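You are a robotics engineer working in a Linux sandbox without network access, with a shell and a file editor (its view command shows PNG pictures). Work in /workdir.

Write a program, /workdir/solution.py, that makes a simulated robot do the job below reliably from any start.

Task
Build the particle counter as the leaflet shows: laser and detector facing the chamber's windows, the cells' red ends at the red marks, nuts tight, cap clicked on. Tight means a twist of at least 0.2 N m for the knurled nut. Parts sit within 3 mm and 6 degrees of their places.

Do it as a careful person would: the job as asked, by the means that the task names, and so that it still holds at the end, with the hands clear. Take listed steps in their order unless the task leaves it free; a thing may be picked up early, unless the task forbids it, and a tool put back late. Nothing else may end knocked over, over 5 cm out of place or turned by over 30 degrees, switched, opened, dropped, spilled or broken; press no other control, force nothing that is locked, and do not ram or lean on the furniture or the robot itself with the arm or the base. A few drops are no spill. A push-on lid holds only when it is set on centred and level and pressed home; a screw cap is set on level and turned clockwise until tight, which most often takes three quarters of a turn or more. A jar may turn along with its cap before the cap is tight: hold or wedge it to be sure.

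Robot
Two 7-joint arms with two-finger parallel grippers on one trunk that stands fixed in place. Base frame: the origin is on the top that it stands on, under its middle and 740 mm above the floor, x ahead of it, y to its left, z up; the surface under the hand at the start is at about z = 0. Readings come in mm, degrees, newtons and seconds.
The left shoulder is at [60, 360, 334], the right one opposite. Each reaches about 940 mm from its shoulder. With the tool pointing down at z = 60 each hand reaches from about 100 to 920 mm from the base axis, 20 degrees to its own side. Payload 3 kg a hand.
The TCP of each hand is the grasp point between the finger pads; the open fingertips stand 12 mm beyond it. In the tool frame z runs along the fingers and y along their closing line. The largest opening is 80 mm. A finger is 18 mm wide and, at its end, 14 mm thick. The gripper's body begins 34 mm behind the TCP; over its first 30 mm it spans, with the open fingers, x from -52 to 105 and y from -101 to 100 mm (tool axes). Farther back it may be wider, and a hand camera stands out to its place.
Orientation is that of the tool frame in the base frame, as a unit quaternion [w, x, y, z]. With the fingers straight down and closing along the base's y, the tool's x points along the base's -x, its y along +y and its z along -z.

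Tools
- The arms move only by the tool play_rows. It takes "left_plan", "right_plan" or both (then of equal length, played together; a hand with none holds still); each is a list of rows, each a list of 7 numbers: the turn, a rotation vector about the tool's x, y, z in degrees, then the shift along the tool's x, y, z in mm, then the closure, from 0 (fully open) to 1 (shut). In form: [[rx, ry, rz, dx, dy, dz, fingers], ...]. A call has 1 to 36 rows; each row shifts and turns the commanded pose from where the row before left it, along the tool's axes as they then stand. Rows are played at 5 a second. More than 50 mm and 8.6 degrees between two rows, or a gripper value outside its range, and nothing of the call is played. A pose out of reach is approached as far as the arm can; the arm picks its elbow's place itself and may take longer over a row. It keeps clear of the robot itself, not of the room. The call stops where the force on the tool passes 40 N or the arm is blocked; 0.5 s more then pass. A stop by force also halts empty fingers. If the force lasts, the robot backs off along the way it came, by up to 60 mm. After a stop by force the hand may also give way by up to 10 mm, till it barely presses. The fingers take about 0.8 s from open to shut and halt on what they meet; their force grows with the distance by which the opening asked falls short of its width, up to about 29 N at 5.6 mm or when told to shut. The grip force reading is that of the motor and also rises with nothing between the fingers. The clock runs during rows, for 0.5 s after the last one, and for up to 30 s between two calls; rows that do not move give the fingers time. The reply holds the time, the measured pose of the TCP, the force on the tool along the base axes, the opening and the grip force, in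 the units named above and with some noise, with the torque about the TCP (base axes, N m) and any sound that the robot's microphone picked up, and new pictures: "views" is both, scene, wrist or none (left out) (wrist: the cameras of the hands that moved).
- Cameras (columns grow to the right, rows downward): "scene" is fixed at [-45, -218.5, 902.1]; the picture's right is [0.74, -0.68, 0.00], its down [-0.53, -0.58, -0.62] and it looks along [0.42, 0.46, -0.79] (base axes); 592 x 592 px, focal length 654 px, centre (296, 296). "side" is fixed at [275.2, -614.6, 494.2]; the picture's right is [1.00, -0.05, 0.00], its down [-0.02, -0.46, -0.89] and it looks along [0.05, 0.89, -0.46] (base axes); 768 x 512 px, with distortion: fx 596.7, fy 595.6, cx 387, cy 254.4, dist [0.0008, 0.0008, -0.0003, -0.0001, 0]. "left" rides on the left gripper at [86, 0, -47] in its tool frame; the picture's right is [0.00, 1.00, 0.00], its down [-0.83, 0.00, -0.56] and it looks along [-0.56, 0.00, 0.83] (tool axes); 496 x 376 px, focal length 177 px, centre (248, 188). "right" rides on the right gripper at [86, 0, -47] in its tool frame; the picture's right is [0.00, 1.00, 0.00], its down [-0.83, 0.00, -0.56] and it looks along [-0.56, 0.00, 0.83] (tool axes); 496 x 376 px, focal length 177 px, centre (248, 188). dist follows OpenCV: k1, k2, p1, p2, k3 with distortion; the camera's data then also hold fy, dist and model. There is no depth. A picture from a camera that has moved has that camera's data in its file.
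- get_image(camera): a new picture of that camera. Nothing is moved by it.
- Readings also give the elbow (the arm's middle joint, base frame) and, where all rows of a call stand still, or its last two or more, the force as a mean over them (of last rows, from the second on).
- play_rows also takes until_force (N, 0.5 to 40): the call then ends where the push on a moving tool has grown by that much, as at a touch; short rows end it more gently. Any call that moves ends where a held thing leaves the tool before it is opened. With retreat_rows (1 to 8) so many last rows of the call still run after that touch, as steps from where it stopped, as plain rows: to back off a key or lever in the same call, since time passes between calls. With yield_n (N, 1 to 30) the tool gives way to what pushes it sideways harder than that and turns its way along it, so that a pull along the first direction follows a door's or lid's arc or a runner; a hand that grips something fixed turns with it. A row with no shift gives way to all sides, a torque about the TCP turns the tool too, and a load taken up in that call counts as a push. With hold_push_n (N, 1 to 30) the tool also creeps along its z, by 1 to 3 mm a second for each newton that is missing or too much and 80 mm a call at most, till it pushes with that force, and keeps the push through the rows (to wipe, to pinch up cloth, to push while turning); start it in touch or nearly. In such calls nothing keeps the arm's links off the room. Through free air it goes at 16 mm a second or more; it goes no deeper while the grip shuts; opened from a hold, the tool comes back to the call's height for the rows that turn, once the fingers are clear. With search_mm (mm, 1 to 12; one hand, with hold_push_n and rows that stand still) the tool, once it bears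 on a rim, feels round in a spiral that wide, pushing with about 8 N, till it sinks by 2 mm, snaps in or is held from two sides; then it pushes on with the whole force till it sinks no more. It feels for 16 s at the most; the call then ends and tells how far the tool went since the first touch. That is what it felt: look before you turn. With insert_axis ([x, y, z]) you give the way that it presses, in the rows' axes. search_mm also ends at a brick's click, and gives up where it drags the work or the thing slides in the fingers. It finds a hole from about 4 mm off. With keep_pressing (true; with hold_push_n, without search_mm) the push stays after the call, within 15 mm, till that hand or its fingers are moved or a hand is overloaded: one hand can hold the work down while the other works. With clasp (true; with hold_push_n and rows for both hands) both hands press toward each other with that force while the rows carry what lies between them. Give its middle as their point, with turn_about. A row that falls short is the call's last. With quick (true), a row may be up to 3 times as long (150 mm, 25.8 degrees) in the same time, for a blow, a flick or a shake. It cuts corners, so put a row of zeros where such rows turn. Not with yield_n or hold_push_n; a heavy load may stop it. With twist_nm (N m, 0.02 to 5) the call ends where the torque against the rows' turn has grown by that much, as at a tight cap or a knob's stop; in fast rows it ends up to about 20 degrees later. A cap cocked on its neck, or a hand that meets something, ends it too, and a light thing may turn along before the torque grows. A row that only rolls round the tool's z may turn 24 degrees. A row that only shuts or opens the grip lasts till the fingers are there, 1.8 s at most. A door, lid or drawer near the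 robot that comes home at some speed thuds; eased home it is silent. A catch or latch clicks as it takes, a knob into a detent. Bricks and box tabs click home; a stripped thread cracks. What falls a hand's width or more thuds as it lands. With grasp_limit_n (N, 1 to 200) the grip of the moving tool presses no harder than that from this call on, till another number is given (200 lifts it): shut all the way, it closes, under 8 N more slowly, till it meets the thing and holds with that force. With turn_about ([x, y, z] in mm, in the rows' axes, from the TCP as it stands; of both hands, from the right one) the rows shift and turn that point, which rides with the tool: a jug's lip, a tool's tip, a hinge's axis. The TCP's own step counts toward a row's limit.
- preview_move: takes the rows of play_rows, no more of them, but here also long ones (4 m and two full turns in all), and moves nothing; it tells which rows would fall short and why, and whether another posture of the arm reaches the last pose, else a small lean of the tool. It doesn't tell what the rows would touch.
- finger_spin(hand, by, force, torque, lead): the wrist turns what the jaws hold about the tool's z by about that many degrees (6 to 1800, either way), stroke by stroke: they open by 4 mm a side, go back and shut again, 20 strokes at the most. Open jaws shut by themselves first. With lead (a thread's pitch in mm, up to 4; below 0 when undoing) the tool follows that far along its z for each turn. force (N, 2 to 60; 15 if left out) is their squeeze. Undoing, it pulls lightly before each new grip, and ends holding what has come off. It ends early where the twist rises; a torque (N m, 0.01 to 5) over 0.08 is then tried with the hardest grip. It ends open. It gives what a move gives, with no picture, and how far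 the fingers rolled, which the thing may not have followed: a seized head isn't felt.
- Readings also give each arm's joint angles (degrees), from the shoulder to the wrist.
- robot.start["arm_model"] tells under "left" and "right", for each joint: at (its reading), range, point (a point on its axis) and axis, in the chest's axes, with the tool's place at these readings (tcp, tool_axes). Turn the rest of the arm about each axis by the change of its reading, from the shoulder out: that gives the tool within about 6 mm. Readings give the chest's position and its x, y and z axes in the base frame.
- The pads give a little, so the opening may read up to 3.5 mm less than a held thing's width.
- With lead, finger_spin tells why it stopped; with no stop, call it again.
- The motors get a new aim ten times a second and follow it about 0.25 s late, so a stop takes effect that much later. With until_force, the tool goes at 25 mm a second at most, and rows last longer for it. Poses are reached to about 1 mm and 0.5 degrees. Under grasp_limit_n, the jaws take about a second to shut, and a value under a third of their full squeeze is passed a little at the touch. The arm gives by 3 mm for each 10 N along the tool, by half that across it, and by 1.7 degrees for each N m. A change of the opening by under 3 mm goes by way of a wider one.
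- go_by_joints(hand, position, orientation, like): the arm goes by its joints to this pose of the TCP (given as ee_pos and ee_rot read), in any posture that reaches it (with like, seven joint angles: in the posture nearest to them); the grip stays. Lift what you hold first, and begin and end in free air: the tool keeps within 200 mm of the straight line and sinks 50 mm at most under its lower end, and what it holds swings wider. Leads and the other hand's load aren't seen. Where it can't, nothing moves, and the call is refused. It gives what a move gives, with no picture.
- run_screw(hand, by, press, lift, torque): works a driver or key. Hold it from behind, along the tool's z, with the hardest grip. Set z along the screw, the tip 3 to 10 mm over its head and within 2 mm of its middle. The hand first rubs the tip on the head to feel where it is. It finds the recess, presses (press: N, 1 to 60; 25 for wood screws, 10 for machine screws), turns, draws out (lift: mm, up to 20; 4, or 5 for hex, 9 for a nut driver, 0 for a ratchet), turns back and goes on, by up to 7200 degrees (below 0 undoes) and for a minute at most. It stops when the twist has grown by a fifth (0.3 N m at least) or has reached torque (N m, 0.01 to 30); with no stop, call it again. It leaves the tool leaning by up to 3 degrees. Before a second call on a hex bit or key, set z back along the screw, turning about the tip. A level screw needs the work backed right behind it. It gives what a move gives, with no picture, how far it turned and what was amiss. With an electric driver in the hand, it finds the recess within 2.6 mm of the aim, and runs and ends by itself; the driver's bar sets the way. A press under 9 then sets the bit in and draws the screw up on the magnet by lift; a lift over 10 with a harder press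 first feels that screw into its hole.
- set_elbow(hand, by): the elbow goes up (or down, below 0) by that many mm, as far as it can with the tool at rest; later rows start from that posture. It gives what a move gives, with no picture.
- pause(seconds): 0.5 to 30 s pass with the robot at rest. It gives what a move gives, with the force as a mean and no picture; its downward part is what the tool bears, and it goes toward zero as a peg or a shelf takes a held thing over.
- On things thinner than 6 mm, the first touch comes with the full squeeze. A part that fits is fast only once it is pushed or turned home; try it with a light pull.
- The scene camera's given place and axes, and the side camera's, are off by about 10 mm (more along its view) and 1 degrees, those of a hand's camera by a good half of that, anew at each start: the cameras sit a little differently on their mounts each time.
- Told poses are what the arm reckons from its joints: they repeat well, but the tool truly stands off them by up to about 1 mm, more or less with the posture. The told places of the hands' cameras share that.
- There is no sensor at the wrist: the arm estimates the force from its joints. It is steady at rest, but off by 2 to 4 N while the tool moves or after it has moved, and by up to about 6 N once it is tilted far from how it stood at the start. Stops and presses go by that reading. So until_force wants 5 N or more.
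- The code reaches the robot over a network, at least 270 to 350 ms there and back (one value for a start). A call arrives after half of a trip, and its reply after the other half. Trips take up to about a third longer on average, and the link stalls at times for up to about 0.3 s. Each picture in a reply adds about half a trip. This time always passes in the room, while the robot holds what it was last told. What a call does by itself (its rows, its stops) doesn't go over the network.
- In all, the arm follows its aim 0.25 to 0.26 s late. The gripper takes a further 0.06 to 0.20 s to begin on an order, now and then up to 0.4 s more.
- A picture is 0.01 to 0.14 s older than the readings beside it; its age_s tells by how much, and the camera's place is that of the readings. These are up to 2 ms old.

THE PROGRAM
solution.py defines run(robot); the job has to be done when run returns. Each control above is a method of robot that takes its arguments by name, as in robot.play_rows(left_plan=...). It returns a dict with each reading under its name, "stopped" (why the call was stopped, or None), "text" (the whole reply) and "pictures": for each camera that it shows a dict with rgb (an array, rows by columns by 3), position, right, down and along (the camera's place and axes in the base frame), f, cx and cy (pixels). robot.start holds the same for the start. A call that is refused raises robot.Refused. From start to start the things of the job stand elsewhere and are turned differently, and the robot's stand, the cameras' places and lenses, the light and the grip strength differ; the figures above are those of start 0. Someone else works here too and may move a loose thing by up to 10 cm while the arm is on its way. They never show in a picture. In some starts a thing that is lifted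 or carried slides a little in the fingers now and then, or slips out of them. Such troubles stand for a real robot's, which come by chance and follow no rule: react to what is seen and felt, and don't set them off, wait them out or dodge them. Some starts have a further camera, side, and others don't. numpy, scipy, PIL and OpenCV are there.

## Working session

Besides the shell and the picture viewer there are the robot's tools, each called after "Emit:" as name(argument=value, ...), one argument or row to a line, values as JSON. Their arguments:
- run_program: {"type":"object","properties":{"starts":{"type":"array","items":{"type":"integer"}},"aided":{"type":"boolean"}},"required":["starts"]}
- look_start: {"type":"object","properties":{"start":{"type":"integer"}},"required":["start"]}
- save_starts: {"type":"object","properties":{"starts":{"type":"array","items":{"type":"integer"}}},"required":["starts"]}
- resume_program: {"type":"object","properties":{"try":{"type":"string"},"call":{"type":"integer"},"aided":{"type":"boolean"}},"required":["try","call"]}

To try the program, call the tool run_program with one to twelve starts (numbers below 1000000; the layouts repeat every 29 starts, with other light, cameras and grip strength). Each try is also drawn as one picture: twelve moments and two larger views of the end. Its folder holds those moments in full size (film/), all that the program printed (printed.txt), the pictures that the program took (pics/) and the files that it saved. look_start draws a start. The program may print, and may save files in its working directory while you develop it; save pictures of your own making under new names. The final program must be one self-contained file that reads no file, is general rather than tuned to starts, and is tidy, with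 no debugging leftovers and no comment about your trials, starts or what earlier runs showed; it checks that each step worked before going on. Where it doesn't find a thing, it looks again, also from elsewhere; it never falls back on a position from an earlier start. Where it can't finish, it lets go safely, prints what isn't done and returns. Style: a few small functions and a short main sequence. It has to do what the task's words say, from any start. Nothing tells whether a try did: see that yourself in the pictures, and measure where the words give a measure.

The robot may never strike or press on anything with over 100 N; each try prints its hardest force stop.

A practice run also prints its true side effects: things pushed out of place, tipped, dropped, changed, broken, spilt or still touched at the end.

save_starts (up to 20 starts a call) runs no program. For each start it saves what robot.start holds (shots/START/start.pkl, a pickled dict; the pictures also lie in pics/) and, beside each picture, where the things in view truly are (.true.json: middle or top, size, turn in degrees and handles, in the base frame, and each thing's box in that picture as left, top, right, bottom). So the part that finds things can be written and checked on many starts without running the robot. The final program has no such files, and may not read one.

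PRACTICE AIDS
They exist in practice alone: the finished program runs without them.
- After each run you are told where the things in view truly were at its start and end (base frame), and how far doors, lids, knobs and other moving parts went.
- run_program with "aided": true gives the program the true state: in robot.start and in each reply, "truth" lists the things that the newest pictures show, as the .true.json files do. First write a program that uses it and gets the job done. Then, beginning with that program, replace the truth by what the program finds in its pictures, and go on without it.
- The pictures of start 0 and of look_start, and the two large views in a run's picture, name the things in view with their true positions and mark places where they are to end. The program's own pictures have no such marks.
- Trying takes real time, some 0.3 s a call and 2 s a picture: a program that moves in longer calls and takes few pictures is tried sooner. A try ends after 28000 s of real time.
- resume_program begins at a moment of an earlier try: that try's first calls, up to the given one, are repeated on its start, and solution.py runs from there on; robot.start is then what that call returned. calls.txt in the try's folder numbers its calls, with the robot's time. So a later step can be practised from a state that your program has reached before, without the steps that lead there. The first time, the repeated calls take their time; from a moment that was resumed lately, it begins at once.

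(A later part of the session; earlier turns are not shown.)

```bash
cd /workdir && cat src/g0_survey.py src/c1_find.py
```

```text
# ---------------------------------------------------------------- the bench

SEARCH_ORDER = ["cell 1", "cell 2", "board", "pump", "nut 1", "nut 2", "rack", "chamber", "laser", "sleeve", "tray", "stand",
                "capsule", "spacer 1", "spacer 2", "cap", "jet"]


def kind_of(name):
    return name.rstrip(" 12")


def shape_of(name):
    return {"rack": FULL_RACK, "stand": STAND, "tray": TRAY, **SHAPES}[kind_of(name)]


def square(point, reach):
    return [(value - reach, value + reach) for value in point[:2]]


class Bench:
    """The two arms, and where everything stands."""

    def __init__(self, robot):
        self.arms = [Arm(robot, side) for side in ("left", "right")]
        self.plate, self.moves = Thing(PLATE, shift(370, 2000)), collections.Counter()
        self.things = {"post": Thing(POST, np.eye(4)),
                       **{arm.side: Thing(ARM_FOOT, shift(*arm.shoulder[:2])) for arm in self.arms}}

    def others(self, *names):
        return [thing for name, thing in self.things.items() if name not in names]

    def room(self, arm, *without):
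        """The arm's room while the other one is parked."""
        return Room(arm, self.arms[arm is self.arms[0]].links(PARKED)[1][0], self.others(*without), self.plate)

    def park(self, arm):
        if not arm.is_parked:
            self.room(arm).travel(PARKED, arm.links(PARKED)[0][0], hand_boxes(arm.opening))

    def look(self, arm, options):
        """A list with the picture from the best of the (cost, pose) options; empty if none can be reached."""
        with contextlib.suppress(Trouble):
            self.park(self.arms[arm is self.arms[0]])
            if self.room(arm).reach(options, hand_boxes(arm.opening)):
                return [arm.picture()]
        return []

    def area(self):
        return (20, 640), (self.plate.pose[Y, 3] - 525, self.plate.pose[Y, 3] + 540)

    def overview(self):
        """Finds the base plate and the leaflet from high up."""
        views = []
        for arm, y in zip(self.arms, (200, -200)):
            views += self.look(arm, [(0, shift(400, y, 330) @ turn(Y, 15) @ DOWN)])
        self.plate.pose, score = find_plate(views)
        if score < 0.5:
            raise Trouble("the base plate was not found")
        self.things.update(plate=self.plate, neighbour=Thing(NEXT_KIT, self.plate.pose))
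        self.things["leaflet"] = find_leaflet(views, self.plate, self.others())
        return views

    def calibrate(self, arm):
        """Looks at the base plate from all round, to learn the camera's mount and the arm's offset."""
        views, side = [], np.sign(arm.shoulder[Y])
        for y, z, yaw, lean in [(100, 170, 0, 0), (-100, 170, 0, 0), (0, 95, -80, 0), (0, 95, 0, 0), (0, 95, 80, 0),
                                (100, 130, -90, 40), (0, 95, -165, 0)]:
            views += self.look(arm, [((swing / 20) ** 2 + (nearer / 25) ** 2, self.plate.pose @ shift(-20, side * (y + nearer), z)
                                      @ turn(Z, side * yaw + swing) @ turn(Y, lean) @ DOWN)
                                     for swing in range(-40, 41, 20) for nearer in range(0, 200, 25)])
        arm.align(views)
        pose = calibrate(arm, views, self.plate.pose)
        if not any(other.offset.any() for other in self.arms):
            self.plate.pose = shift(*pose[:2, 3]) @ turn(Z, step_of(pose)[5])
        arm.shift_frame(self.plate.pose[:3, 3] - pose[:3, 3])
        return views

    def sweep(self, arm):
        """Pictures of the arm's half of the bench."""
        views, side = [], np.sign(arm.shoulder[Y])
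        for x, y, azimuth in [(470, 330, 0), (330, 400, -70), (170, 340, -150), (170, 110, -150), (170, 200, -70)]:
            point = (x, self.plate.pose[Y, 3] + side * y, 0)
            views += self.look(arm, viewpoints(arm, point, 270, side * azimuth, 75))
        return views

    def survey(self):
        views = self.overview()
        for arm in self.arms[::-1]:
            views += self.calibrate(arm) + self.sweep(arm)
        self.find_all(views)
        for name in SEARCH_ORDER:
            thing = self.things[name]
            log(name, "surveyed", thing.score, thing.middle, thing.pose[Z, Z])
            if name in SEATS and (thing.score < 0.4 or thing.pose[Z, Z] < 0.99):
                self.locate(name)

    def find_all(self, views):
        """Finds all things; a doubtful match waits till the plain ones have taken their places."""
        self.things["leaflet"] = find_leaflet(views[:2], self.plate, self.others("leaflet"))
        self.things["neighbour"].pose = self.plate.pose
        pending = [(name, 0.35) for name in SEARCH_ORDER]
        for name, enough in pending:
            thing = self.search(name, views, self.area(), shape_of(name) in SLENDER or enough < 0)[0]
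            if thing.score < enough:
                pending.append((name, -1))
                continue
            self.things[name] = thing
            if name == "tray":
                pending += [(cell, -1) for cell in ("cell 1", "cell 2") if norm(self.things.get(cell, thing).middle - thing.middle) < 40]
            if name == "rack":
                thing.shape = RACK
                self.things.update({lens: Thing(SHAPES[lens], thing.pose @ place) for lens, place in RACK_PLACES.items()})

    def handiest(self, point):
        """The arms, the one that is nearer or already at work first."""
        return sorted(self.arms, key=lambda arm: norm(arm.shoulder - point) + 150 * arm.is_parked)

    def views_of(self, point, distance):
        """Pictures of a place from three sides."""
        views = []
        for arm in self.handiest(point):
            for azimuth in (0, 100, -100) if len(views) < 2 else ():
                views += self.look(arm, viewpoints(arm, point, distance, azimuth, 56))
        return views

    def search(self, name, views, area, any_side=True):
        for view in views:
            view.expect(self.others(name))
        return search(views, shape_of(name), self.others(name), area, any_side and name in SEATS) if views else []

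    def leads(self, name):
        """Where a part may be: at its last place, near that, or anywhere."""
        point = self.things[name].middle
        yield point
        yield from [thing.middle for thing in self.search(name, self.views_of(point, 280), square(point, 160))[:2]]
        views = self.views_of(self.plate.middle, 250) + self.sweep(self.arms[0]) + self.sweep(self.arms[1])
        yield from [thing.middle for thing in self.search(name, views, self.area())[:4]]

    def locate(self, name):
        """Finds a part anew, however it lies, and measures it from close by."""
        thing, found = self.things[name], []
        for point in self.leads(name):
            views = self.views_of(point, 170)
            tries = self.search(name, views, square(point, 45))[:1]
            if views and not found:
                tries.append(polish(views, thing, self.others(name)))
            found += tries
            for view in views: log(name, "located", [100 * t.score for t in tries], best_of(tries).middle, best_of(tries).pose[Z, :3], view=view, thing=best_of(tries))
            if found and best_of(found).score > 0.3:
                break
        if not found or best_of(found).score < 0.2:
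            raise Trouble("the %s was not found" % name)
        self.things[name] = best = best_of(found)
        best.refound = thing.refound + 1 if norm(best.middle - thing.middle) < 3 else 0
        if name == "cap" or name == "jet" and best.pose[Z, Z] < 0.7:
            flipped = best.pose @ shift(*2 * best.shape.middle) @ turn(X, 180)
            best.pose = max(best.pose, flipped, key=lambda pose: self.bore_at(name, pose))

    def bore_at(self, name, pose):
        """How plainly a close look shows a dark hole where a part with that pose has its bore; 0 if it can't be had."""
        (mouth, radius), others = BORES[name], self.others(name)
        rings = (mouth @ turn(Z, np.arange(0, 360, 30)) @ np.array([[shift(radius)], [shift(1)]]))[..., :3, 3]
        (x, y, up), place = (pose @ mouth)[:3, Z], (pose @ mouth)[:3, 3]
        heading, dip, leeway = np.degrees(np.arctan2(-y, -x)), 42 + 25 * up, 45 if up < 0.7 else 180
        for arm in self.handiest(place) if up > -0.7 else ():
            for view in self.look(arm, viewpoints(arm, place, 140, heading, dip, leeway)):
                view.expect(others)
                points = apply(fitted([view], SHAPES[name], pose, others).pose, rings)
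                rim, hole = np.median(sample(view.tints, view.pixels(points))[..., 2], 1)
                log(name, "end", rim - hole, view.evidence(points, WOOD)[1].all(), view=view, thing=Thing(SHAPES[name], pose))
                if view.evidence(points, WOOD)[1].all():
                    return rim - hole - 0.2
        return 0

    def seat(self, name):
        return self.plate.pose @ shift(*SEATS[name])

    def free_spots(self, name):
        """Places on the table with room all round, the handiest first."""
        x, y = np.meshgrid(np.arange(230, 560, 20), np.arange(*self.area()[1], 20))
        places = np.c_[x.ravel(), y.ravel()]
        taken = np.vstack([apply(thing.pose, thing.shape.points) for thing in self.others(name)])
        room = cKDTree(taken[taken[:, Z] < 150, :2]).query(places)[0] - self.things[name].shape.radius
        cost = (norm(places - self.things[name].middle[:2]) + norm(places - self.plate.middle[:2])) / 8 - np.minimum(room, 70)
        tall = np.r_[taken[taken[:, Z] > 60, :2], np.c_[x[0], 0 * x[0] + self.area()[1][1]]]
        cost += np.maximum(130 - cKDTree(tall).query(places)[0], 0)
        cost += sum(np.maximum(290 - norm(places - arm.shoulder[:2]), 0) for arm in self.arms)
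        found = []
        for place in places[room > 25][np.argsort(cost[room > 25])]:
            if len(found) < 4 and all(norm(place - other) > 100 for other in found):
                found.append(place)
        return [shift(*place) for place in found]


# ---------------------------------------------------------------- finding things

LEVEL = (5, 5, 0, 0, 0, 10)


def calibrate(arm, views, plate_pose):
    """Finds how the camera truly sits on the hand, from views of the base plate; gives the plate's pose."""
    values = np.zeros(12)

    def placing(values):
        return motion(values[:6]), nudged(plate_pose, values[6:])

    def misses(values):
        correction, pose = placing(values)
        return joined((view.pixels(apply(pose, points), view.pose @ inv(arm.correction) @ correction), *found)
                      for view, (points, *found) in matches)

    for shape, reach in [(SLAB, 24), (SLAB, 16), (SLAB, 8), (SLAB, 4), (PLATE, 4), (PLATE, 2.5), (PLATE, 1.5)]:
        arm.correction, pose = placing(values)
        matches = [(view, view.match(Thing(shape, pose), [], reach)) for view in views]
        values = settle(misses, values, [6, 6, 12, 0.6, 0.6, 0.6, 30, 30, 0.3, 0.005, 0.005, 1])
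    arm.correction, pose = placing(values)
    return pose


def joined(matches):
    """Misses across the edges, and their weights, from (pixels, normals, found pixels, trust) of several views."""
    pixels, normals, found, trust = map(np.concatenate, zip(*matches))
    return ((pixels - found) * normals).sum(1), trust


def find_plate(views):
    """The grey slab with wood all round it."""
    x, y = np.meshgrid(np.arange(100, 700, 4.0), np.arange(-600, 800, 4.0))
    grey = seen = 0
    for view in views:
        pixels = view.pixels(np.stack([x, y, 0 * x + DECK], -1))
        shows = view.inside(pixels) & (pixels[..., 1] < 0.75 * view.size[1])
        grey, seen = grey + shows * (norm(sample(view.tints, pixels)[..., :2]) < 0.18), seen + shows
    grey = (grey + 0.005) / (seen + 0.01)
    inner, outer = ndimage.uniform_filter(grey, (75, 42)), ndimage.uniform_filter(grey, (87, 54))
    score = inner - (outer * 87 * 54 - inner * 75 * 42) / (87 * 54 - 75 * 42)
    k = np.argmax(score)
    return shift(x.flat[k], y.flat[k]), score.flat[k]


def fit(views, thing, others, spread, reaches=(4, 2.5, 1.5), axes=np.eye(4)):
    """Moves the thing till its edges lie on those of the pictures; spread says how freely, along and about the axes."""
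    pivot = shift(*thing.middle - axes[:3, 3]) @ axes
    start, values = inv(pivot) @ thing.pose, np.zeros(6)

    def misses(values):
        pose = pivot @ motion(values) @ start
        return joined((view.pixels(apply(pose, points)), *found) for view, (points, *found) in matches)

    for reach in reaches if views else ():
        matches = [(view, view.match(thing, others, reach)) for view in views]
        values = settle(misses, values, np.maximum(spread, 1e-3), 3)
        thing.pose = pivot @ motion(values) @ start


def support(views, thing, others):
    """How well the pictures bear the thing out in its colours and its edges, from 0 to 1."""
    colour, edges = [np.zeros(10)], [np.zeros(10)]
    for view in views:
        points = apply(thing.pose, thing.shape.telling)
        depth, owner, colours, _ = view.cast([thing, *others], view.pixels(points))
        evidence, shows = view.evidence(points, colours)
        colour.append(evidence[shows & (owner == 0) & (depth > norm(points - view.pose[:3, 3]) - 1)])
        points, normals, found, trust = view.match(thing, others, 1.5)
        miss = ((view.pixels(apply(thing.pose, points)) - found) * normals).sum(1)
        edges.append(trust * np.exp(-miss ** 2))
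    colour, edges = np.concatenate(colour), np.concatenate(edges)
    thing.support = colour.mean(), edges.mean()
    return (0.3 * min(colour.mean(), 1.5 * edges.mean()) + 0.7 * edges.mean()) * min(len(colour) / (35 * len(views) + 25), 1)


def likeness(views, shape, poses, count=120):
    """A quick measure of how well the colours of the pictures suit the shape, for many poses."""
    turned = poses[:, :3, :3].transpose(0, 2, 1)
    points, normals = shape.skin[:count] @ turned + poses[:, None, :3, 3], shape.skin_normals[:count] @ turned
    total = weights = np.zeros(len(poses))
    for view in views:
        evidence, shows = view.evidence(points, shape.skin_colours[:count])
        weight = shows * (normals * unit(view.pose[:3, 3] - points)).sum(-1).clip(0, 1)
        total, weights = total + (weight * evidence).sum(1), weights + weight.sum(1)
    return total / (weights + 10)


def sides(shape, any_side):
    """Turns that put the shape on its foot, its sides or its top."""
    return [np.eye(4), *turn(X, [90, -90]), *turn(Y, [90, -90, 180])][:6 - (shape in SLENDER) if any_side else 1]


@functools.lru_cache(None)
def rests(shape, any_side):
    """The ways in which the shape can lie on the table, with its middle over the origin."""
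    turns = turn(Z, np.arange(0, 360, 30 if shape.radius < 50 else 15))
    poses = [turns @ shape.resting(side @ shift(*-shape.middle), 0) for side in sides(shape, any_side)]
    return distinct(shape, np.vstack(poses), 99, 9)


def spots(views, colour, size, heights, area, count):
    """The places in the area where a patch of that colour and size shows best from all sides."""
    step = min(3.0, size / 3)
    x, y = np.meshgrid(*(np.arange(low, high, step) for low, high in area))
    best = -np.inf
    for height in heights:
        total = seen = 0
        for view in views:
            evidence, shows = view.evidence(np.stack([x, y, 0 * x + height], -1), colour)
            weight = shows / (np.hypot(x - view.pose[X, 3], y - view.pose[Y, 3]) ** 2 + view.pose[Z, 3] ** 2)
            total, seen = total + evidence * weight, seen + weight
        core, around = (ndimage.gaussian_filter((total - 3e-6) / (seen + 6e-6), size / step / k) for k in (8, 1.5))
        best = np.maximum(best, core - around.clip(-0.3, 1))
    peaks = np.flatnonzero((best == ndimage.maximum_filter(best, int((size + 9) / step))) & (best > -0.2))
    return [(x.flat[k], y.flat[k]) for k in peaks[np.argsort(-best.flat[peaks])][:count]]


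def climb(views, shape, poses, loose=False):
    """Lets the poses wander toward better likeness, dropping the worst; gives the rest and their scores."""
    random, stride = np.random.default_rng(0), min(2 + shape.radius / 5, 12)
    for scale in (1, 0.8, 0.6, 0.4, 0.3, 0.2, 0.15):
        steps = random.normal(size=(len(poses), max(4, 120 // len(poses)), 6)) * scale
        steps *= (stride, stride, 3 * loose, 10 * loose, 10 * loose, min(15, 500 / shape.radius))
        steps[:, 0] = 0
        middles = poses @ np.r_[shape.middle, 1]
        tries = turn(X, steps[..., 3]) @ turn(Y, steps[..., 4]) @ turn(Z, steps[..., 5]) @ poses[:, None]
        tries[..., :3, 3] += (middles[:, None] - tries @ np.r_[shape.middle, 1])[..., :3] + steps[..., :3]
        scores = likeness(views, shape, tries.reshape(-1, 4, 4)).reshape(len(poses), -1)
        keep = np.argsort(-scores.max(1))[:max(4, len(poses) * 3 // 5)]
        poses, scores = tries[keep, scores.argmax(1)[keep]], scores.max(1)[keep]
    return poses, scores


def closest(views, point, count=6):
    """The nearest views in which the point is not hidden."""
    return sorted((view for view in views if view.evidence(np.asarray(point) + (0, 0, 15), WOOD)[1]),
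                  key=lambda view: norm(view.pose[:3, 3] - point))[:count]


def overlap(thing, others):
    """How deep the thing reaches into the others."""
    points = apply(thing.pose, thing.shape.skin[:60])
    return max([other.shape.depth_of(apply(inv(other.pose), points)).max() for other in others
                if norm(other.middle - thing.middle) < other.shape.radius + thing.shape.radius], default=-99)


def fitted(views, shape, pose, others, spread=LEVEL):
    """A thing that is fitted to the pictures from that pose on, with its score."""
    thing = Thing(shape, pose)
    fit(views, thing, others, spread, (4, 2.5, 1.5) if shape.radius < 50 else (7, 4, 2.5, 1.5))
    thing.score = support(views, thing, others) / (0.65 if shape in SLENDER else 1)
    thing.score -= 0.02 * np.clip(overlap(thing, others) - 1, 0, 12)
    return thing


def best_of(things):
    """The best supported thing; the more upright, the likelier."""
    return max(things, key=lambda thing: thing.score + 0.04 * thing.pose[Z, Z], default=None)


def distinct(shape, poses, distance, angle):
    """The poses, without those that look nearly like an earlier one."""
    kept = []
    for pose in poses:
        if all(norm(apply(pose - other, shape.middle)) > distance or shape.angle_between(pose, other) > angle for other in kept):
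            kept.append(pose)
    return np.array(kept)


def look_alikes(thing, any_side):
    """The thing's pose, and those a quarter or half turn from it in which it fills about the same room."""
    shape, pivot = thing.shape, shift(z=thing.shape.middle[Z])
    level, size = apply(thing.pose, shape.corners)[:, Z].min(), np.ptp(shape.corners, axis=0)
    poses = [shape.resting(thing.pose @ pivot @ side @ inv(pivot), level) for side in sides(shape, any_side)
             if np.abs(np.abs(side[:3, :3]) @ size - size).max() < 5]
    pivot = shift(*(thing.pose @ pivot)[:3, 3])
    return distinct(shape, np.vstack([pivot @ turn(Z, [0, 90, 180, 270]) @ inv(pivot) @ pose for pose in poses]), 99, 30)


def polish(views, thing, others):
    """Tries whether the thing faces another way, or leans on something."""
    shape, is_free = thing.shape, len(views) > 1 and thing.shape in SHAPES.values()
    lead = -1 if is_free else 0.2 if shape in SLENDER else 0.02
    for _ in range(3):
        before, *tries = [fitted(views, shape, pose, others) for pose in look_alikes(thing, is_free)]
        thing = best_of([before, *(other for other in tries if other.score > before.score + lead)])
        if thing is before:
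            break
    if not is_free:
        return thing
    starts = [thing.pose, climb(views, shape, thing.pose[None], loose=True)[0][0]]
    leaning = best_of(fitted(views, shape, pose, others, (5, 5, 5, 10, 10, 10)) for pose in starts)
    differs = abs(leaning.middle[Z] - thing.middle[Z]) > 2 or norm(leaning.pose[Z, :3] - thing.pose[Z, :3]) > 0.12
    return leaning if differs and leaning.score > thing.score * 1.1 + 0.01 else thing


def guesses(views, shape, others, area, any_side):
    """For each place that the colours suggest: how strongly, and some poses."""
    for number, (colour, point, size) in enumerate(shape.clues):
        ways = rests(shape, any_side and not number)
        clues = ways @ np.r_[point, 1]
        heights = {round(height / 4) * 4 + level for height in clues[:, Z] for level in (0, DECK)}
        for x, y in spots(views, COLOUR_NAMES.index(colour), size, heights, area, 10 // len(shape.clues)):
            starts = np.array([shift(x - clue[X], y - clue[Y], level) @ way
                               for level in sorted({0, level_at(others, x, y)}) for way, clue in zip(ways, clues)])
            poses, scores = (starts, [0]) if colour == "bore" else climb(closest(views, (x, y, 15)), shape, starts)
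            yield max(scores[0], 0.3 if number else -1), poses


def search(views, shape, others, area, any_side=True):
    """The likeliest places of the shape in the area, the best first; the views must expect the others."""
    ranked = sorted(guesses(views, shape, others, area, any_side), key=lambda guess: -guess[0])
    things = [best_of(fitted(closest(views, apply(pose, shape.middle)), shape, pose, others)
                      for pose in distinct(shape, poses, 3, 8))
              for score, poses in ranked if score > min(ranked[0][0], 0.45) - 0.3]
    things.sort(key=lambda thing: -thing.score)
    return [polish(closest(views, thing.middle), thing, others) for thing in things[:1]] + things[1:]


def level_at(things, x, y):
    """The height of the base plate or the tray, if one of them is at that place."""
    for thing in things:
        if thing.shape in (PLATE, TRAY):
            offset = np.abs(apply(inv(thing.pose), np.array([x, y, 0]))[:2])
            if (offset < thing.shape.corners[:8, :2].max(0) + 3).all():
                return thing.shape.corners[:8, Z].max()
    return 0


def find_leaflet(views, plate, others):
    """The white wedge behind the base plate."""
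    for view in views:
        view.expect(others)
    found = []
    for x in range(110, 191, 16):
        poses = np.array([plate.pose @ shift(x, y) @ turn(Z, yaw) for y in range(-110, 111, 10) for yaw in (-6, 0, 6)])
        found.append(Thing(LEAFLET, poses[likeness(views, LEAFLET, poses, 2000).argmax()]))
        fit(views, found[-1], others, (10, 20, 0, 0, 0, 3), (10, 6, 4, 2))
    return max(found, key=lambda thing: support(views, thing, others))
```

```bash
cd /workdir && cat src/a_geo.py src/b05_shapes.py src/b1_kit.py
```

```text
"""Builds the particle counter of the leaflet.

Every thing is described by a few convex solids. The hand cameras find a thing by its colours and
fix its pose by its edges; grips and arm postures are chosen by their clearance from all that was seen.
Lengths are in mm, angles in degrees, poses are 4 x 4 matrices in the robot's base frame.
"""
import collections
import contextlib
import copy
import functools
import itertools

import cv2
import numpy as np
from scipy import ndimage
from scipy.spatial import cKDTree
from scipy.spatial.transform import Rotation
from scipy.special import ndtr


class Trouble(Exception):
    """A step did not work."""


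class NoWay(Trouble):
    """An arm cannot get to a pose."""


class Lost(Trouble):
    """A part is not where it was thought to be."""


# ---------------------------------------------------------------- poses

X, Y, Z = 0, 1, 2


def turn(axis, degrees):
    """Turn about a coordinate axis; an array of angles gives an array of poses."""
    angle = np.radians(np.asarray(degrees, float))
    i, j = (axis + 1) % 3, (axis + 2) % 3
    pose = np.zeros(angle.shape + (4, 4))
    pose[..., axis, axis] = pose[..., 3, 3] = 1
    pose[..., i, i] = pose[..., j, j] = np.cos(angle)
    pose[..., j, i], pose[..., i, j] = np.sin(angle), -np.sin(angle)
    return pose


def shift(x=0.0, y=0.0, z=0.0):
    pose = np.eye(4)
    pose[:3, 3] = x, y, z
    return pose


def motion(step):
    """Pose from a shift and a rotation vector."""
    pose = shift(*step[:3])
    pose[:3, :3] = cv2.Rodrigues(np.radians(np.asarray(step[3:6], float)))[0]
    return pose


def step_of(pose):
    return np.r_[pose[:3, 3], Rotation.from_matrix(pose[:3, :3]).as_rotvec(degrees=True)]


def nudged(pose, step):
    """The pose, shifted along the outer axes and turned about its own origin."""
    return shift(*pose[:3, 3]) @ motion(step) @ shift(*-pose[:3, 3]) @ pose


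def gap(a, b):
    """Distance and angle between two poses."""
    step = step_of(inv(a) @ b)
    return norm(step[:3]), norm(step[3:])


def apply(pose, points):
    return points @ pose[:3, :3].T + pose[:3, 3]


def norm(vectors):
    return np.linalg.norm(vectors, axis=-1)


def unit(vectors):
    return vectors / np.maximum(norm(vectors), 1e-9)[..., None]


inv = np.linalg.inv
DOWN = turn(Y, 180)
# ---------------------------------------------------------------- shapes

FACETS = 24


def block(colour, x, y, z):
    """A box; each extent is a range, or a width about zero."""
    (x0, x1), (y0, y1) = (e if np.ndim(e) else (-e / 2, e / 2) for e in (x, y))
    return np.array([[(x0, y0, h), (x1, y0, h), (x1, y1, h), (x0, y1, h)] for h in z], float), colour


def rod(colour, width, z):
    """A round bar along z; two widths make a cone."""
    angle = np.arange(FACETS) * 2 * np.pi / FACETS
    return np.array([np.c_[np.cos(angle) * w / 2, np.sin(angle) * w / 2, np.full(FACETS, h)]
                     for w, h in zip(np.resize(width, 2), z)]), colour


def placed(pose, *solids):
    return [(apply(pose, rings), colour) for rings, colour in solids]


def wall(colour, length, inner, z, thickness=2.5, bevel=2.2):
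    """A wall along x whose inner face, at y = inner, leans back toward the top."""
    rings, _ = block(colour, length, (inner, inner + thickness), z)
    rings[1, :2, Y] += bevel
    return rings, colour


def socket(colour, x, y, z, thickness=2.5, bevel=2.2):
    """Four walls round an opening."""
    return [solid for k, (a, b) in enumerate([(x, y), (y, x)] * 2)
            for solid in placed(turn(Z, 90 * k), wall(colour, a + 2 * thickness, b / 2, z, thickness, bevel))]


class Shape:
    """Convex solids, with their planes and with points along their edges and on their skin."""

    def __init__(self, solids, spacing=1.5, symmetries=np.eye(4)[None], clues=()):
        self.symmetries = symmetries
        planes, edges, patches = [], [], []
        for number, ((low, high), _) in enumerate(solids):
            low2, high2 = np.roll(low, -1, 0), np.roll(high, -1, 0)
            sides = unit(np.cross(low2 - low, high - low))
            up = np.tile(unit(high.mean(0) - low.mean(0)), (len(low), 1))
            normals, anchors = np.vstack([sides, -up[0], up[0]]), np.vstack([low, low[0], high[0]])
            planes.append(np.resize(np.c_[normals, -(normals * anchors).sum(1)], (FACETS + 2, 4)))
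            edges += [np.stack(e, 1) for e in ((low, low2, sides, -up), (high, high2, sides, up),
                                               (low, high, sides, np.roll(sides, 1, 0)))]
            for a, b, c, normal in ((low, low2, high, sides), (high, low2, high2, sides),
                                    (low, low2, 0 * low + low.mean(0), -up), (high, high2, 0 * low + high.mean(0), up)):
                patches.append(np.c_[a, b, c, normal, np.full(len(low), number)])
        self.planes = np.array(planes)
        self.colours = np.array([COLOUR_NAMES.index(colour) for _, colour in solids])
        self.balls = np.array([[*r.mean((0, 1)), norm(r - r.mean((0, 1))).max()] for r, _ in solids])
        self.corners = np.vstack([rings.reshape(-1, 3) for rings, _ in solids])
        self.starts = np.cumsum([rings.size // 3 for rings, _ in solids])[:-1]
        self.middle = (self.corners.min(0) + self.corners.max(0)) / 2
        self.radius = norm(self.corners - self.middle).max()
        self.sample_edges(np.vstack(edges), spacing)
        self.sample_skin(np.vstack(patches), spacing)
        self.clues = [(COLOUR_NAMES[np.bincount(self.skin_colours).argmax()], self.middle, self.radius), *clues]

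    def sample_edges(self, edges, spacing):
        counts = (norm(edges[:, 1] - edges[:, 0]) / spacing).round().astype(int)
        start, end, *faces = np.repeat(edges, counts, 0).transpose(1, 0, 2)
        share = np.concatenate([(np.arange(n) + 0.5) / n for n in counts if n])
        points = start + (end - start) * share[:, None]
        free = self.depth_of(points) < 0.05
        self.edge_points, self.edge_ways = points[free], unit(end - start)[free]
        self.edge_faces = np.array(faces)[:, free]

    def sample_skin(self, patches, spacing):
        """Spreads points over the skin in random order; rare colours get more than their share of the telling ones."""
        random, (a, b, c, normals) = np.random.default_rng(0), np.split(patches[:, :12], 4, 1)
        area = np.cumsum(norm(np.cross(b - a, c - a)) / 2)
        k = np.searchsorted(area, np.arange(0, area[-1], spacing ** 2 / 2))
        points = (np.stack([a[k], b[k], c[k]], 1) * random.dirichlet((1, 1, 1), len(k))[..., None]).sum(1)
        free = self.depth_of(points + 0.02 * normals[k]) < 0
        points, normals, colours = points[free], normals[k][free], self.colours[patches[k, 12].astype(int)][free]
        order = random.permutation(len(points))[:2000]
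        self.skin, self.skin_normals, self.skin_colours = points[order], normals[order], colours[order]
        self.telling = points[np.argsort(random.random(len(points)) * np.sqrt(np.bincount(colours))[colours])[:300]]
        self.points = np.vstack([self.edge_points, points[::8]])

    def nearest(self, pose, like):
        """Of the poses that look like the first, the one that is turned most like the second."""
        return pose @ self.symmetries[(self.symmetries[:, :3, :3] * (inv(pose) @ like)[:3, :3]).sum((1, 2)).argmax()]

    def angle_between(self, a, b):
        """The least turn that makes one pose look like the other."""
        return gap(self.nearest(a, b), b)[1]

    def resting(self, pose, level):
        """The pose, lowered or raised till the shape touches that level."""
        return shift(z=level - apply(pose, self.corners)[:, Z].min()) @ pose

    def depth_of(self, points):
        """How deep the points lie inside."""
        return np.max([-(points @ p[:, :3].T + p[:, 3]).max(1) for p in self.planes], 0)

    def hits(self, origin, rays):
        """Ray numbers, distances, solids and normals of all meetings with the unit rays."""
        offsets = self.balls[:, :3] - origin
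        ray, solid = np.nonzero((offsets ** 2).sum(1) - (rays @ offsets.T) ** 2 < self.balls[:, 3] ** 2)
        slope = np.einsum("npk,nk->np", self.planes[solid, :, :3], rays[ray])
        reach = -(self.planes @ np.r_[origin, 1])[solid] / np.where(slope == 0, 1e-12, slope)
        entries = np.where(slope < 0, reach, -1e9)
        entry = entries.max(1)
        met = (entry > 0) & (entry < np.where(slope >= 0, reach, 1e9).min(1))
        return ray[met], entry[met], solid[met], self.planes[solid, entries.argmax(1), :3][met]


class Thing:
    """A shape at a pose, with how well the pictures bore that out and how often it was found there again."""

    def __init__(self, shape, pose):
        self.shape, self.pose, self.score, self.refound = shape, pose, 1.0, 0

    @property
    def middle(self):
        return apply(self.pose, self.shape.middle)


def cast(things, origin, rays):
    """Distance, owner, colour and normal of what each ray meets first; owner -1 is the table."""
    with np.errstate(divide="ignore"):
        depth = np.where(rays[:, Z] < 0, -origin[Z] / rays[:, Z], 1e5)
    owner, colour, normal = np.full(len(rays), -1), np.full(len(rays), WOOD), np.tile([0, 0, 1.0], (len(rays), 1))
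    for number, thing in enumerate(things):
        offset, turned = thing.middle - origin, thing.pose[:3, :3]
        near = np.flatnonzero(offset @ offset - (rays @ offset) ** 2 < thing.shape.radius ** 2)
        if len(near):
            ray, distance, solid, facing = thing.shape.hits((origin - thing.pose[:3, 3]) @ turned, rays[near] @ turned)
            order = np.argsort(-distance)
            order = order[distance[order] < depth[near[ray[order]]]]
            k = near[ray[order]]
            depth[k], owner[k] = distance[order], number
            colour[k], normal[k] = thing.shape.colours[solid[order]], facing[order] @ turned.T
    return depth, owner, colour, normal


# ---------------------------------------------------------------- the kit
# The base plate's axes are about the robot's: x away from it, y to its left. Each part is
# described as it sits in the finished counter, with its origin under its middle.

DECK = 8
SEATS = {
    "chamber": (49, -11, DECK), "laser": (49, 118, DECK),
    "white lens": (49, 34, DECK), "red lens": (49, 56, DECK), "blue lens": (49, 78, DECK),
    "green lens": (49, -112, DECK), "purple lens": (49, -82, DECK), "yellow lens": (49, -56, DECK),
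    "sleeve": (49, -11, 42.5), "jet": (49, -11, 51.2), "cap": (49, -11, 81.5),
    "cell 1": (-26, 107, DECK), "cell 2": (-62, 107, DECK),
    "spacer 1": (-44, -52, DECK), "spacer 2": (-44, -128, DECK),
    "capsule": (-44, -2, DECK), "pump": (-44, 40, DECK), "board": (-44, -90, 22),
    "nut 1": (-44, -52, 30), "nut 2": (-44, -128, 30),
}
ORDER, THREAD = list(SEATS), 6.4
RACK_PLACES = {colour + " lens": shift(0, 67.5 - 27 * k, 10)
               for k, colour in enumerate(["yellow", "blue", "green", "red", "purple", "white"])}
ALONG_Y, ROUND, HALF = turn(X, -90), turn(Z, np.arange(360)), turn(Z, [0, 180])


def mark(colour, width, z):
    """A round spot or hole on a level face."""
    return rod(colour, width, (z, z + 0.1))


def cell_holder(colour, floor):
    end = [wall(colour, 24.5, 33.5, (floor, 21)), *placed(turn(Z, 90), wall(colour, (19, 36), 9.7, (floor, 21))),
           *placed(turn(Z, -90), wall(colour, (-36, -19), 9.7, (floor, 21)))]
    return end + placed(turn(Z, 180), *end)


def base_plate():
    def at(name, *solids):
        return placed(shift(*SEATS[name][:2]), *solids)

    solids = [block("grey", 167.6, 299.5, (0, DECK))]
    for name, x, y, top in [("laser", 27, 37.3, 17.8), ("chamber", 45, 45, 17.8), ("pump", 45, 25, 16.5),
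                            *[(lens, 35.2, 9.2, 20.2) for lens in RACK_PLACES]]:
        solids += at(name, *socket("dark", x, y, (DECK, top)))
    solids += at("capsule", rod("dark", 21.5, (DECK, 19.5)), mark("any", 11, 19.5))
    for k in "12":
        solids += at("cell " + k, *cell_holder("dark", DECK), block("red", 24.5, (-37.3, -36), (DECK, 22.3)))
        solids += at("spacer " + k, rod("metal", 5.8, (DECK, 35)))
    return solids + [block("metal", 24, y, (0, 3)) for y in ((150, 174), (-174, -150))]


def lens(colour):
    solids = [block(colour, 34, 8, (0, 42))]
    if colour != "green":
        return solids + placed(shift(z=24) @ ALONG_Y, rod("any", 21, (-4.1, 4.1)))
    return solids + [block("any", 12, 8, (42, 42.1)),
                     *placed(shift(z=24) @ ALONG_Y, rod("gold", 15.7, (4, 4.1)), rod("dark", 9.8, (4.1, 4.2)))]


def leaning(solid, top):
    """The block, with its top face moved to that range of x."""
    solid[0][1, :, X] = *top, *top[::-1]
    return solid


def leaflet(colour):
    return [leaning(block(colour, (0, 185), 420, (0, 268)), (137, 141))]


SLAB, PLATE, LEAFLET = Shape(base_plate()[:1], 4), Shape(base_plate(), 3), Shape(leaflet("white"), 5)
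BENCH_END, BENCH_BACK = 548, 400
NEXT_KIT = Shape([block("any", (-150, -30), (-655, -532), (0, 115)), block("any", (-150, 50), (-900, -690), (0, 110)),
                  *placed(shift(160, -825), *leaflet("any"))], 8)
ARM_FOOT = Shape([block("any", (-150, 35), 184, (0, 26)), rod("any", (150, 120), (0, 140)), block("any", (-130, 0), 130, (0, 110)),
                  rod("any", 120, (140, 390)), *placed(shift(y=-35), rod("any", 116, (200, 390)))], 6)
KEEP_OFF = Shape([rod("any", 207, (24, 100)), rod("any", 176, (100, 390))], 2.5)  # The robot lets no hand closer to a foot.
POST = Shape([rod("any", 98, (0, 60)), rod("any", 50, (60, 90)), block("any", (-60, 58), 54, (85, 110)),
              leaning(block("any", (-35, 25), 60, (110, 900)), (-200, -110))], 5)
STAND = Shape([block("white", 38, 100, (0, 22)), *placed(shift(y=25), mark("any", 11, 22)),
               *placed(shift(y=-25), mark("any", 11, 22))], 3, HALF)
TRAY = Shape([block("white", 72, 90, (2, 7)), block("white", 50, 70, (0, 2)), *placed(shift(18), *cell_holder("white", 7)),
              *placed(shift(-18), *cell_holder("white", 7))], 3, HALF)
EMPTY_RACK = [block("white", 56, 170, (2, 10)), block("white", 40, 150, (0, 2))] + [
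    solid for place in RACK_PLACES.values()
    for solid in placed(shift(y=place[Y, 3]), *socket("white", 35.2, 9.2, (10, 21)))]
RACK = Shape(EMPTY_RACK, 3)
FULL_RACK = Shape(EMPTY_RACK[:2] + [solid for name, place in RACK_PLACES.items()
                                    for solid in placed(place, *lens(name.split()[0]))], 3,
                  clues=[(colour, RACK_PLACES[colour + " lens"][:3, 3] + (0, 0, 36), 20) for colour in ("blue", "green", "red")])
SYMMETRIES = {"sleeve": ROUND, "jet": ROUND, "cap": ROUND, "capsule": ROUND, "nut": ROUND, "chamber": HALF,
              "spacer": np.vstack([ROUND, shift(z=14) @ turn(X, 180) @ ROUND]),
              "cell": shift(z=9) @ turn(Y, np.arange(360)) @ shift(z=-9),
              **{name: HALF for name in RACK_PLACES if name != "green lens"}}
CLUES = {"jet": [("bore", (0, 0, 40), 4.5)], "capsule": [("teal", (0, 0, 53), 7)]}
SHAPES = {name: Shape(solids, 1.5, SYMMETRIES.get(name, HALF[:1]), CLUES.get(name, ())) for name, solids in {
    "chamber": [block("dark", 44, 44, (0, 46)), block("red", 4.4, (11, 22), (46, 46.1)),
                block("red", 4.4, (-22, -11), (46, 46.1)),
                *placed(shift(z=24) @ ALONG_Y, rod("wood", 18, (-22.2, 22.2)), rod("dark", 11.5, (-22.3, 22.3)))],
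    "laser": [block("gold", 25.6, 35.6, (0, 36)), *placed(shift(z=24) @ ALONG_Y, rod("dark", 13, (-26, -17.8)))],
    **{name: lens(name.split()[0]) for name in RACK_PLACES},
    "sleeve": [rod("gold", 17.4, (0, 11.5)), rod("gold", 26, (11.5, 22.8)), mark("any", 8.8, 22.8)],
    "jet": [rod("metal", 7, (0, 13.5)), rod("metal", 15.6, (13.5, 25.3)), rod("metal", 7.9, (25.3, 38)),
            rod("metal", (7.9, 5.5), (38, 40)), mark("bore", 4.2, 40)],
    "cap": [rod("orange", 13.8, (0, 14))],
    "cell": placed(shift(z=9) @ ALONG_Y, rod("red", 17.8, (-32, -21)), rod("teal", 17.8, (-21, 32)),
                   mark("wood", 14, 32), mark("any", 9, -32.1)),
    "spacer": [rod("dark", 14.8, (0, 14))],
    "capsule": [rod("teal", 8, (0, 12)), rod("teal", 25, (12, 17.3)), rod("white", 24.3, (17.3, 43.7)),
                rod("white", (24.3, 5.6), (43.7, 49)), rod("teal", 5.6, (49, 55))],
    "pump": [block("blue", 43.7, 23.7, (0, 25.8)), *placed(shift(9.2), rod("metal", 20.8, (25.8, 43.8))),
             *placed(shift(-13.8, 6), rod("metal", 4, (25.8, 34))), *placed(shift(-13.8, -6), rod("metal", 4, (25.8, 34)))],
    "board": [block("green", 53.6, 101, (0, 1.5)), block("navy", (-1.7, 19.7), 33.8, (1.5, 11.8)),
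              block("metal", (0.3, 17.7), 29.9, (11.8, 11.9)), block("any", (-21, -9), (4, 16), (1.5, 3)),
              block("metal", (-23, -17), (-19, -5), (1.5, 6.5)), block("any", (-12, -6), (-20, 0), (1.5, 2.5)),
              *placed(shift(y=38), mark("wood", 6.8, 1.5)), *placed(shift(y=-38), mark("wood", 6.8, 1.5))],
    "nut": [rod("red", 16.2, (0, 6)), rod("red", 26.7, (6, 14.1)), mark("any", 6, 14.1)],
}.items()}
BORES = {"jet": (shift(z=39.6), 2.8), "cap": (turn(X, 180), 5.5)}  # The mouth, and the radius of its rim.
SLENDER = SHAPES["jet"], SHAPES["capsule"]  # These have faint edges, fall over easily and can't stand on their tops.
```

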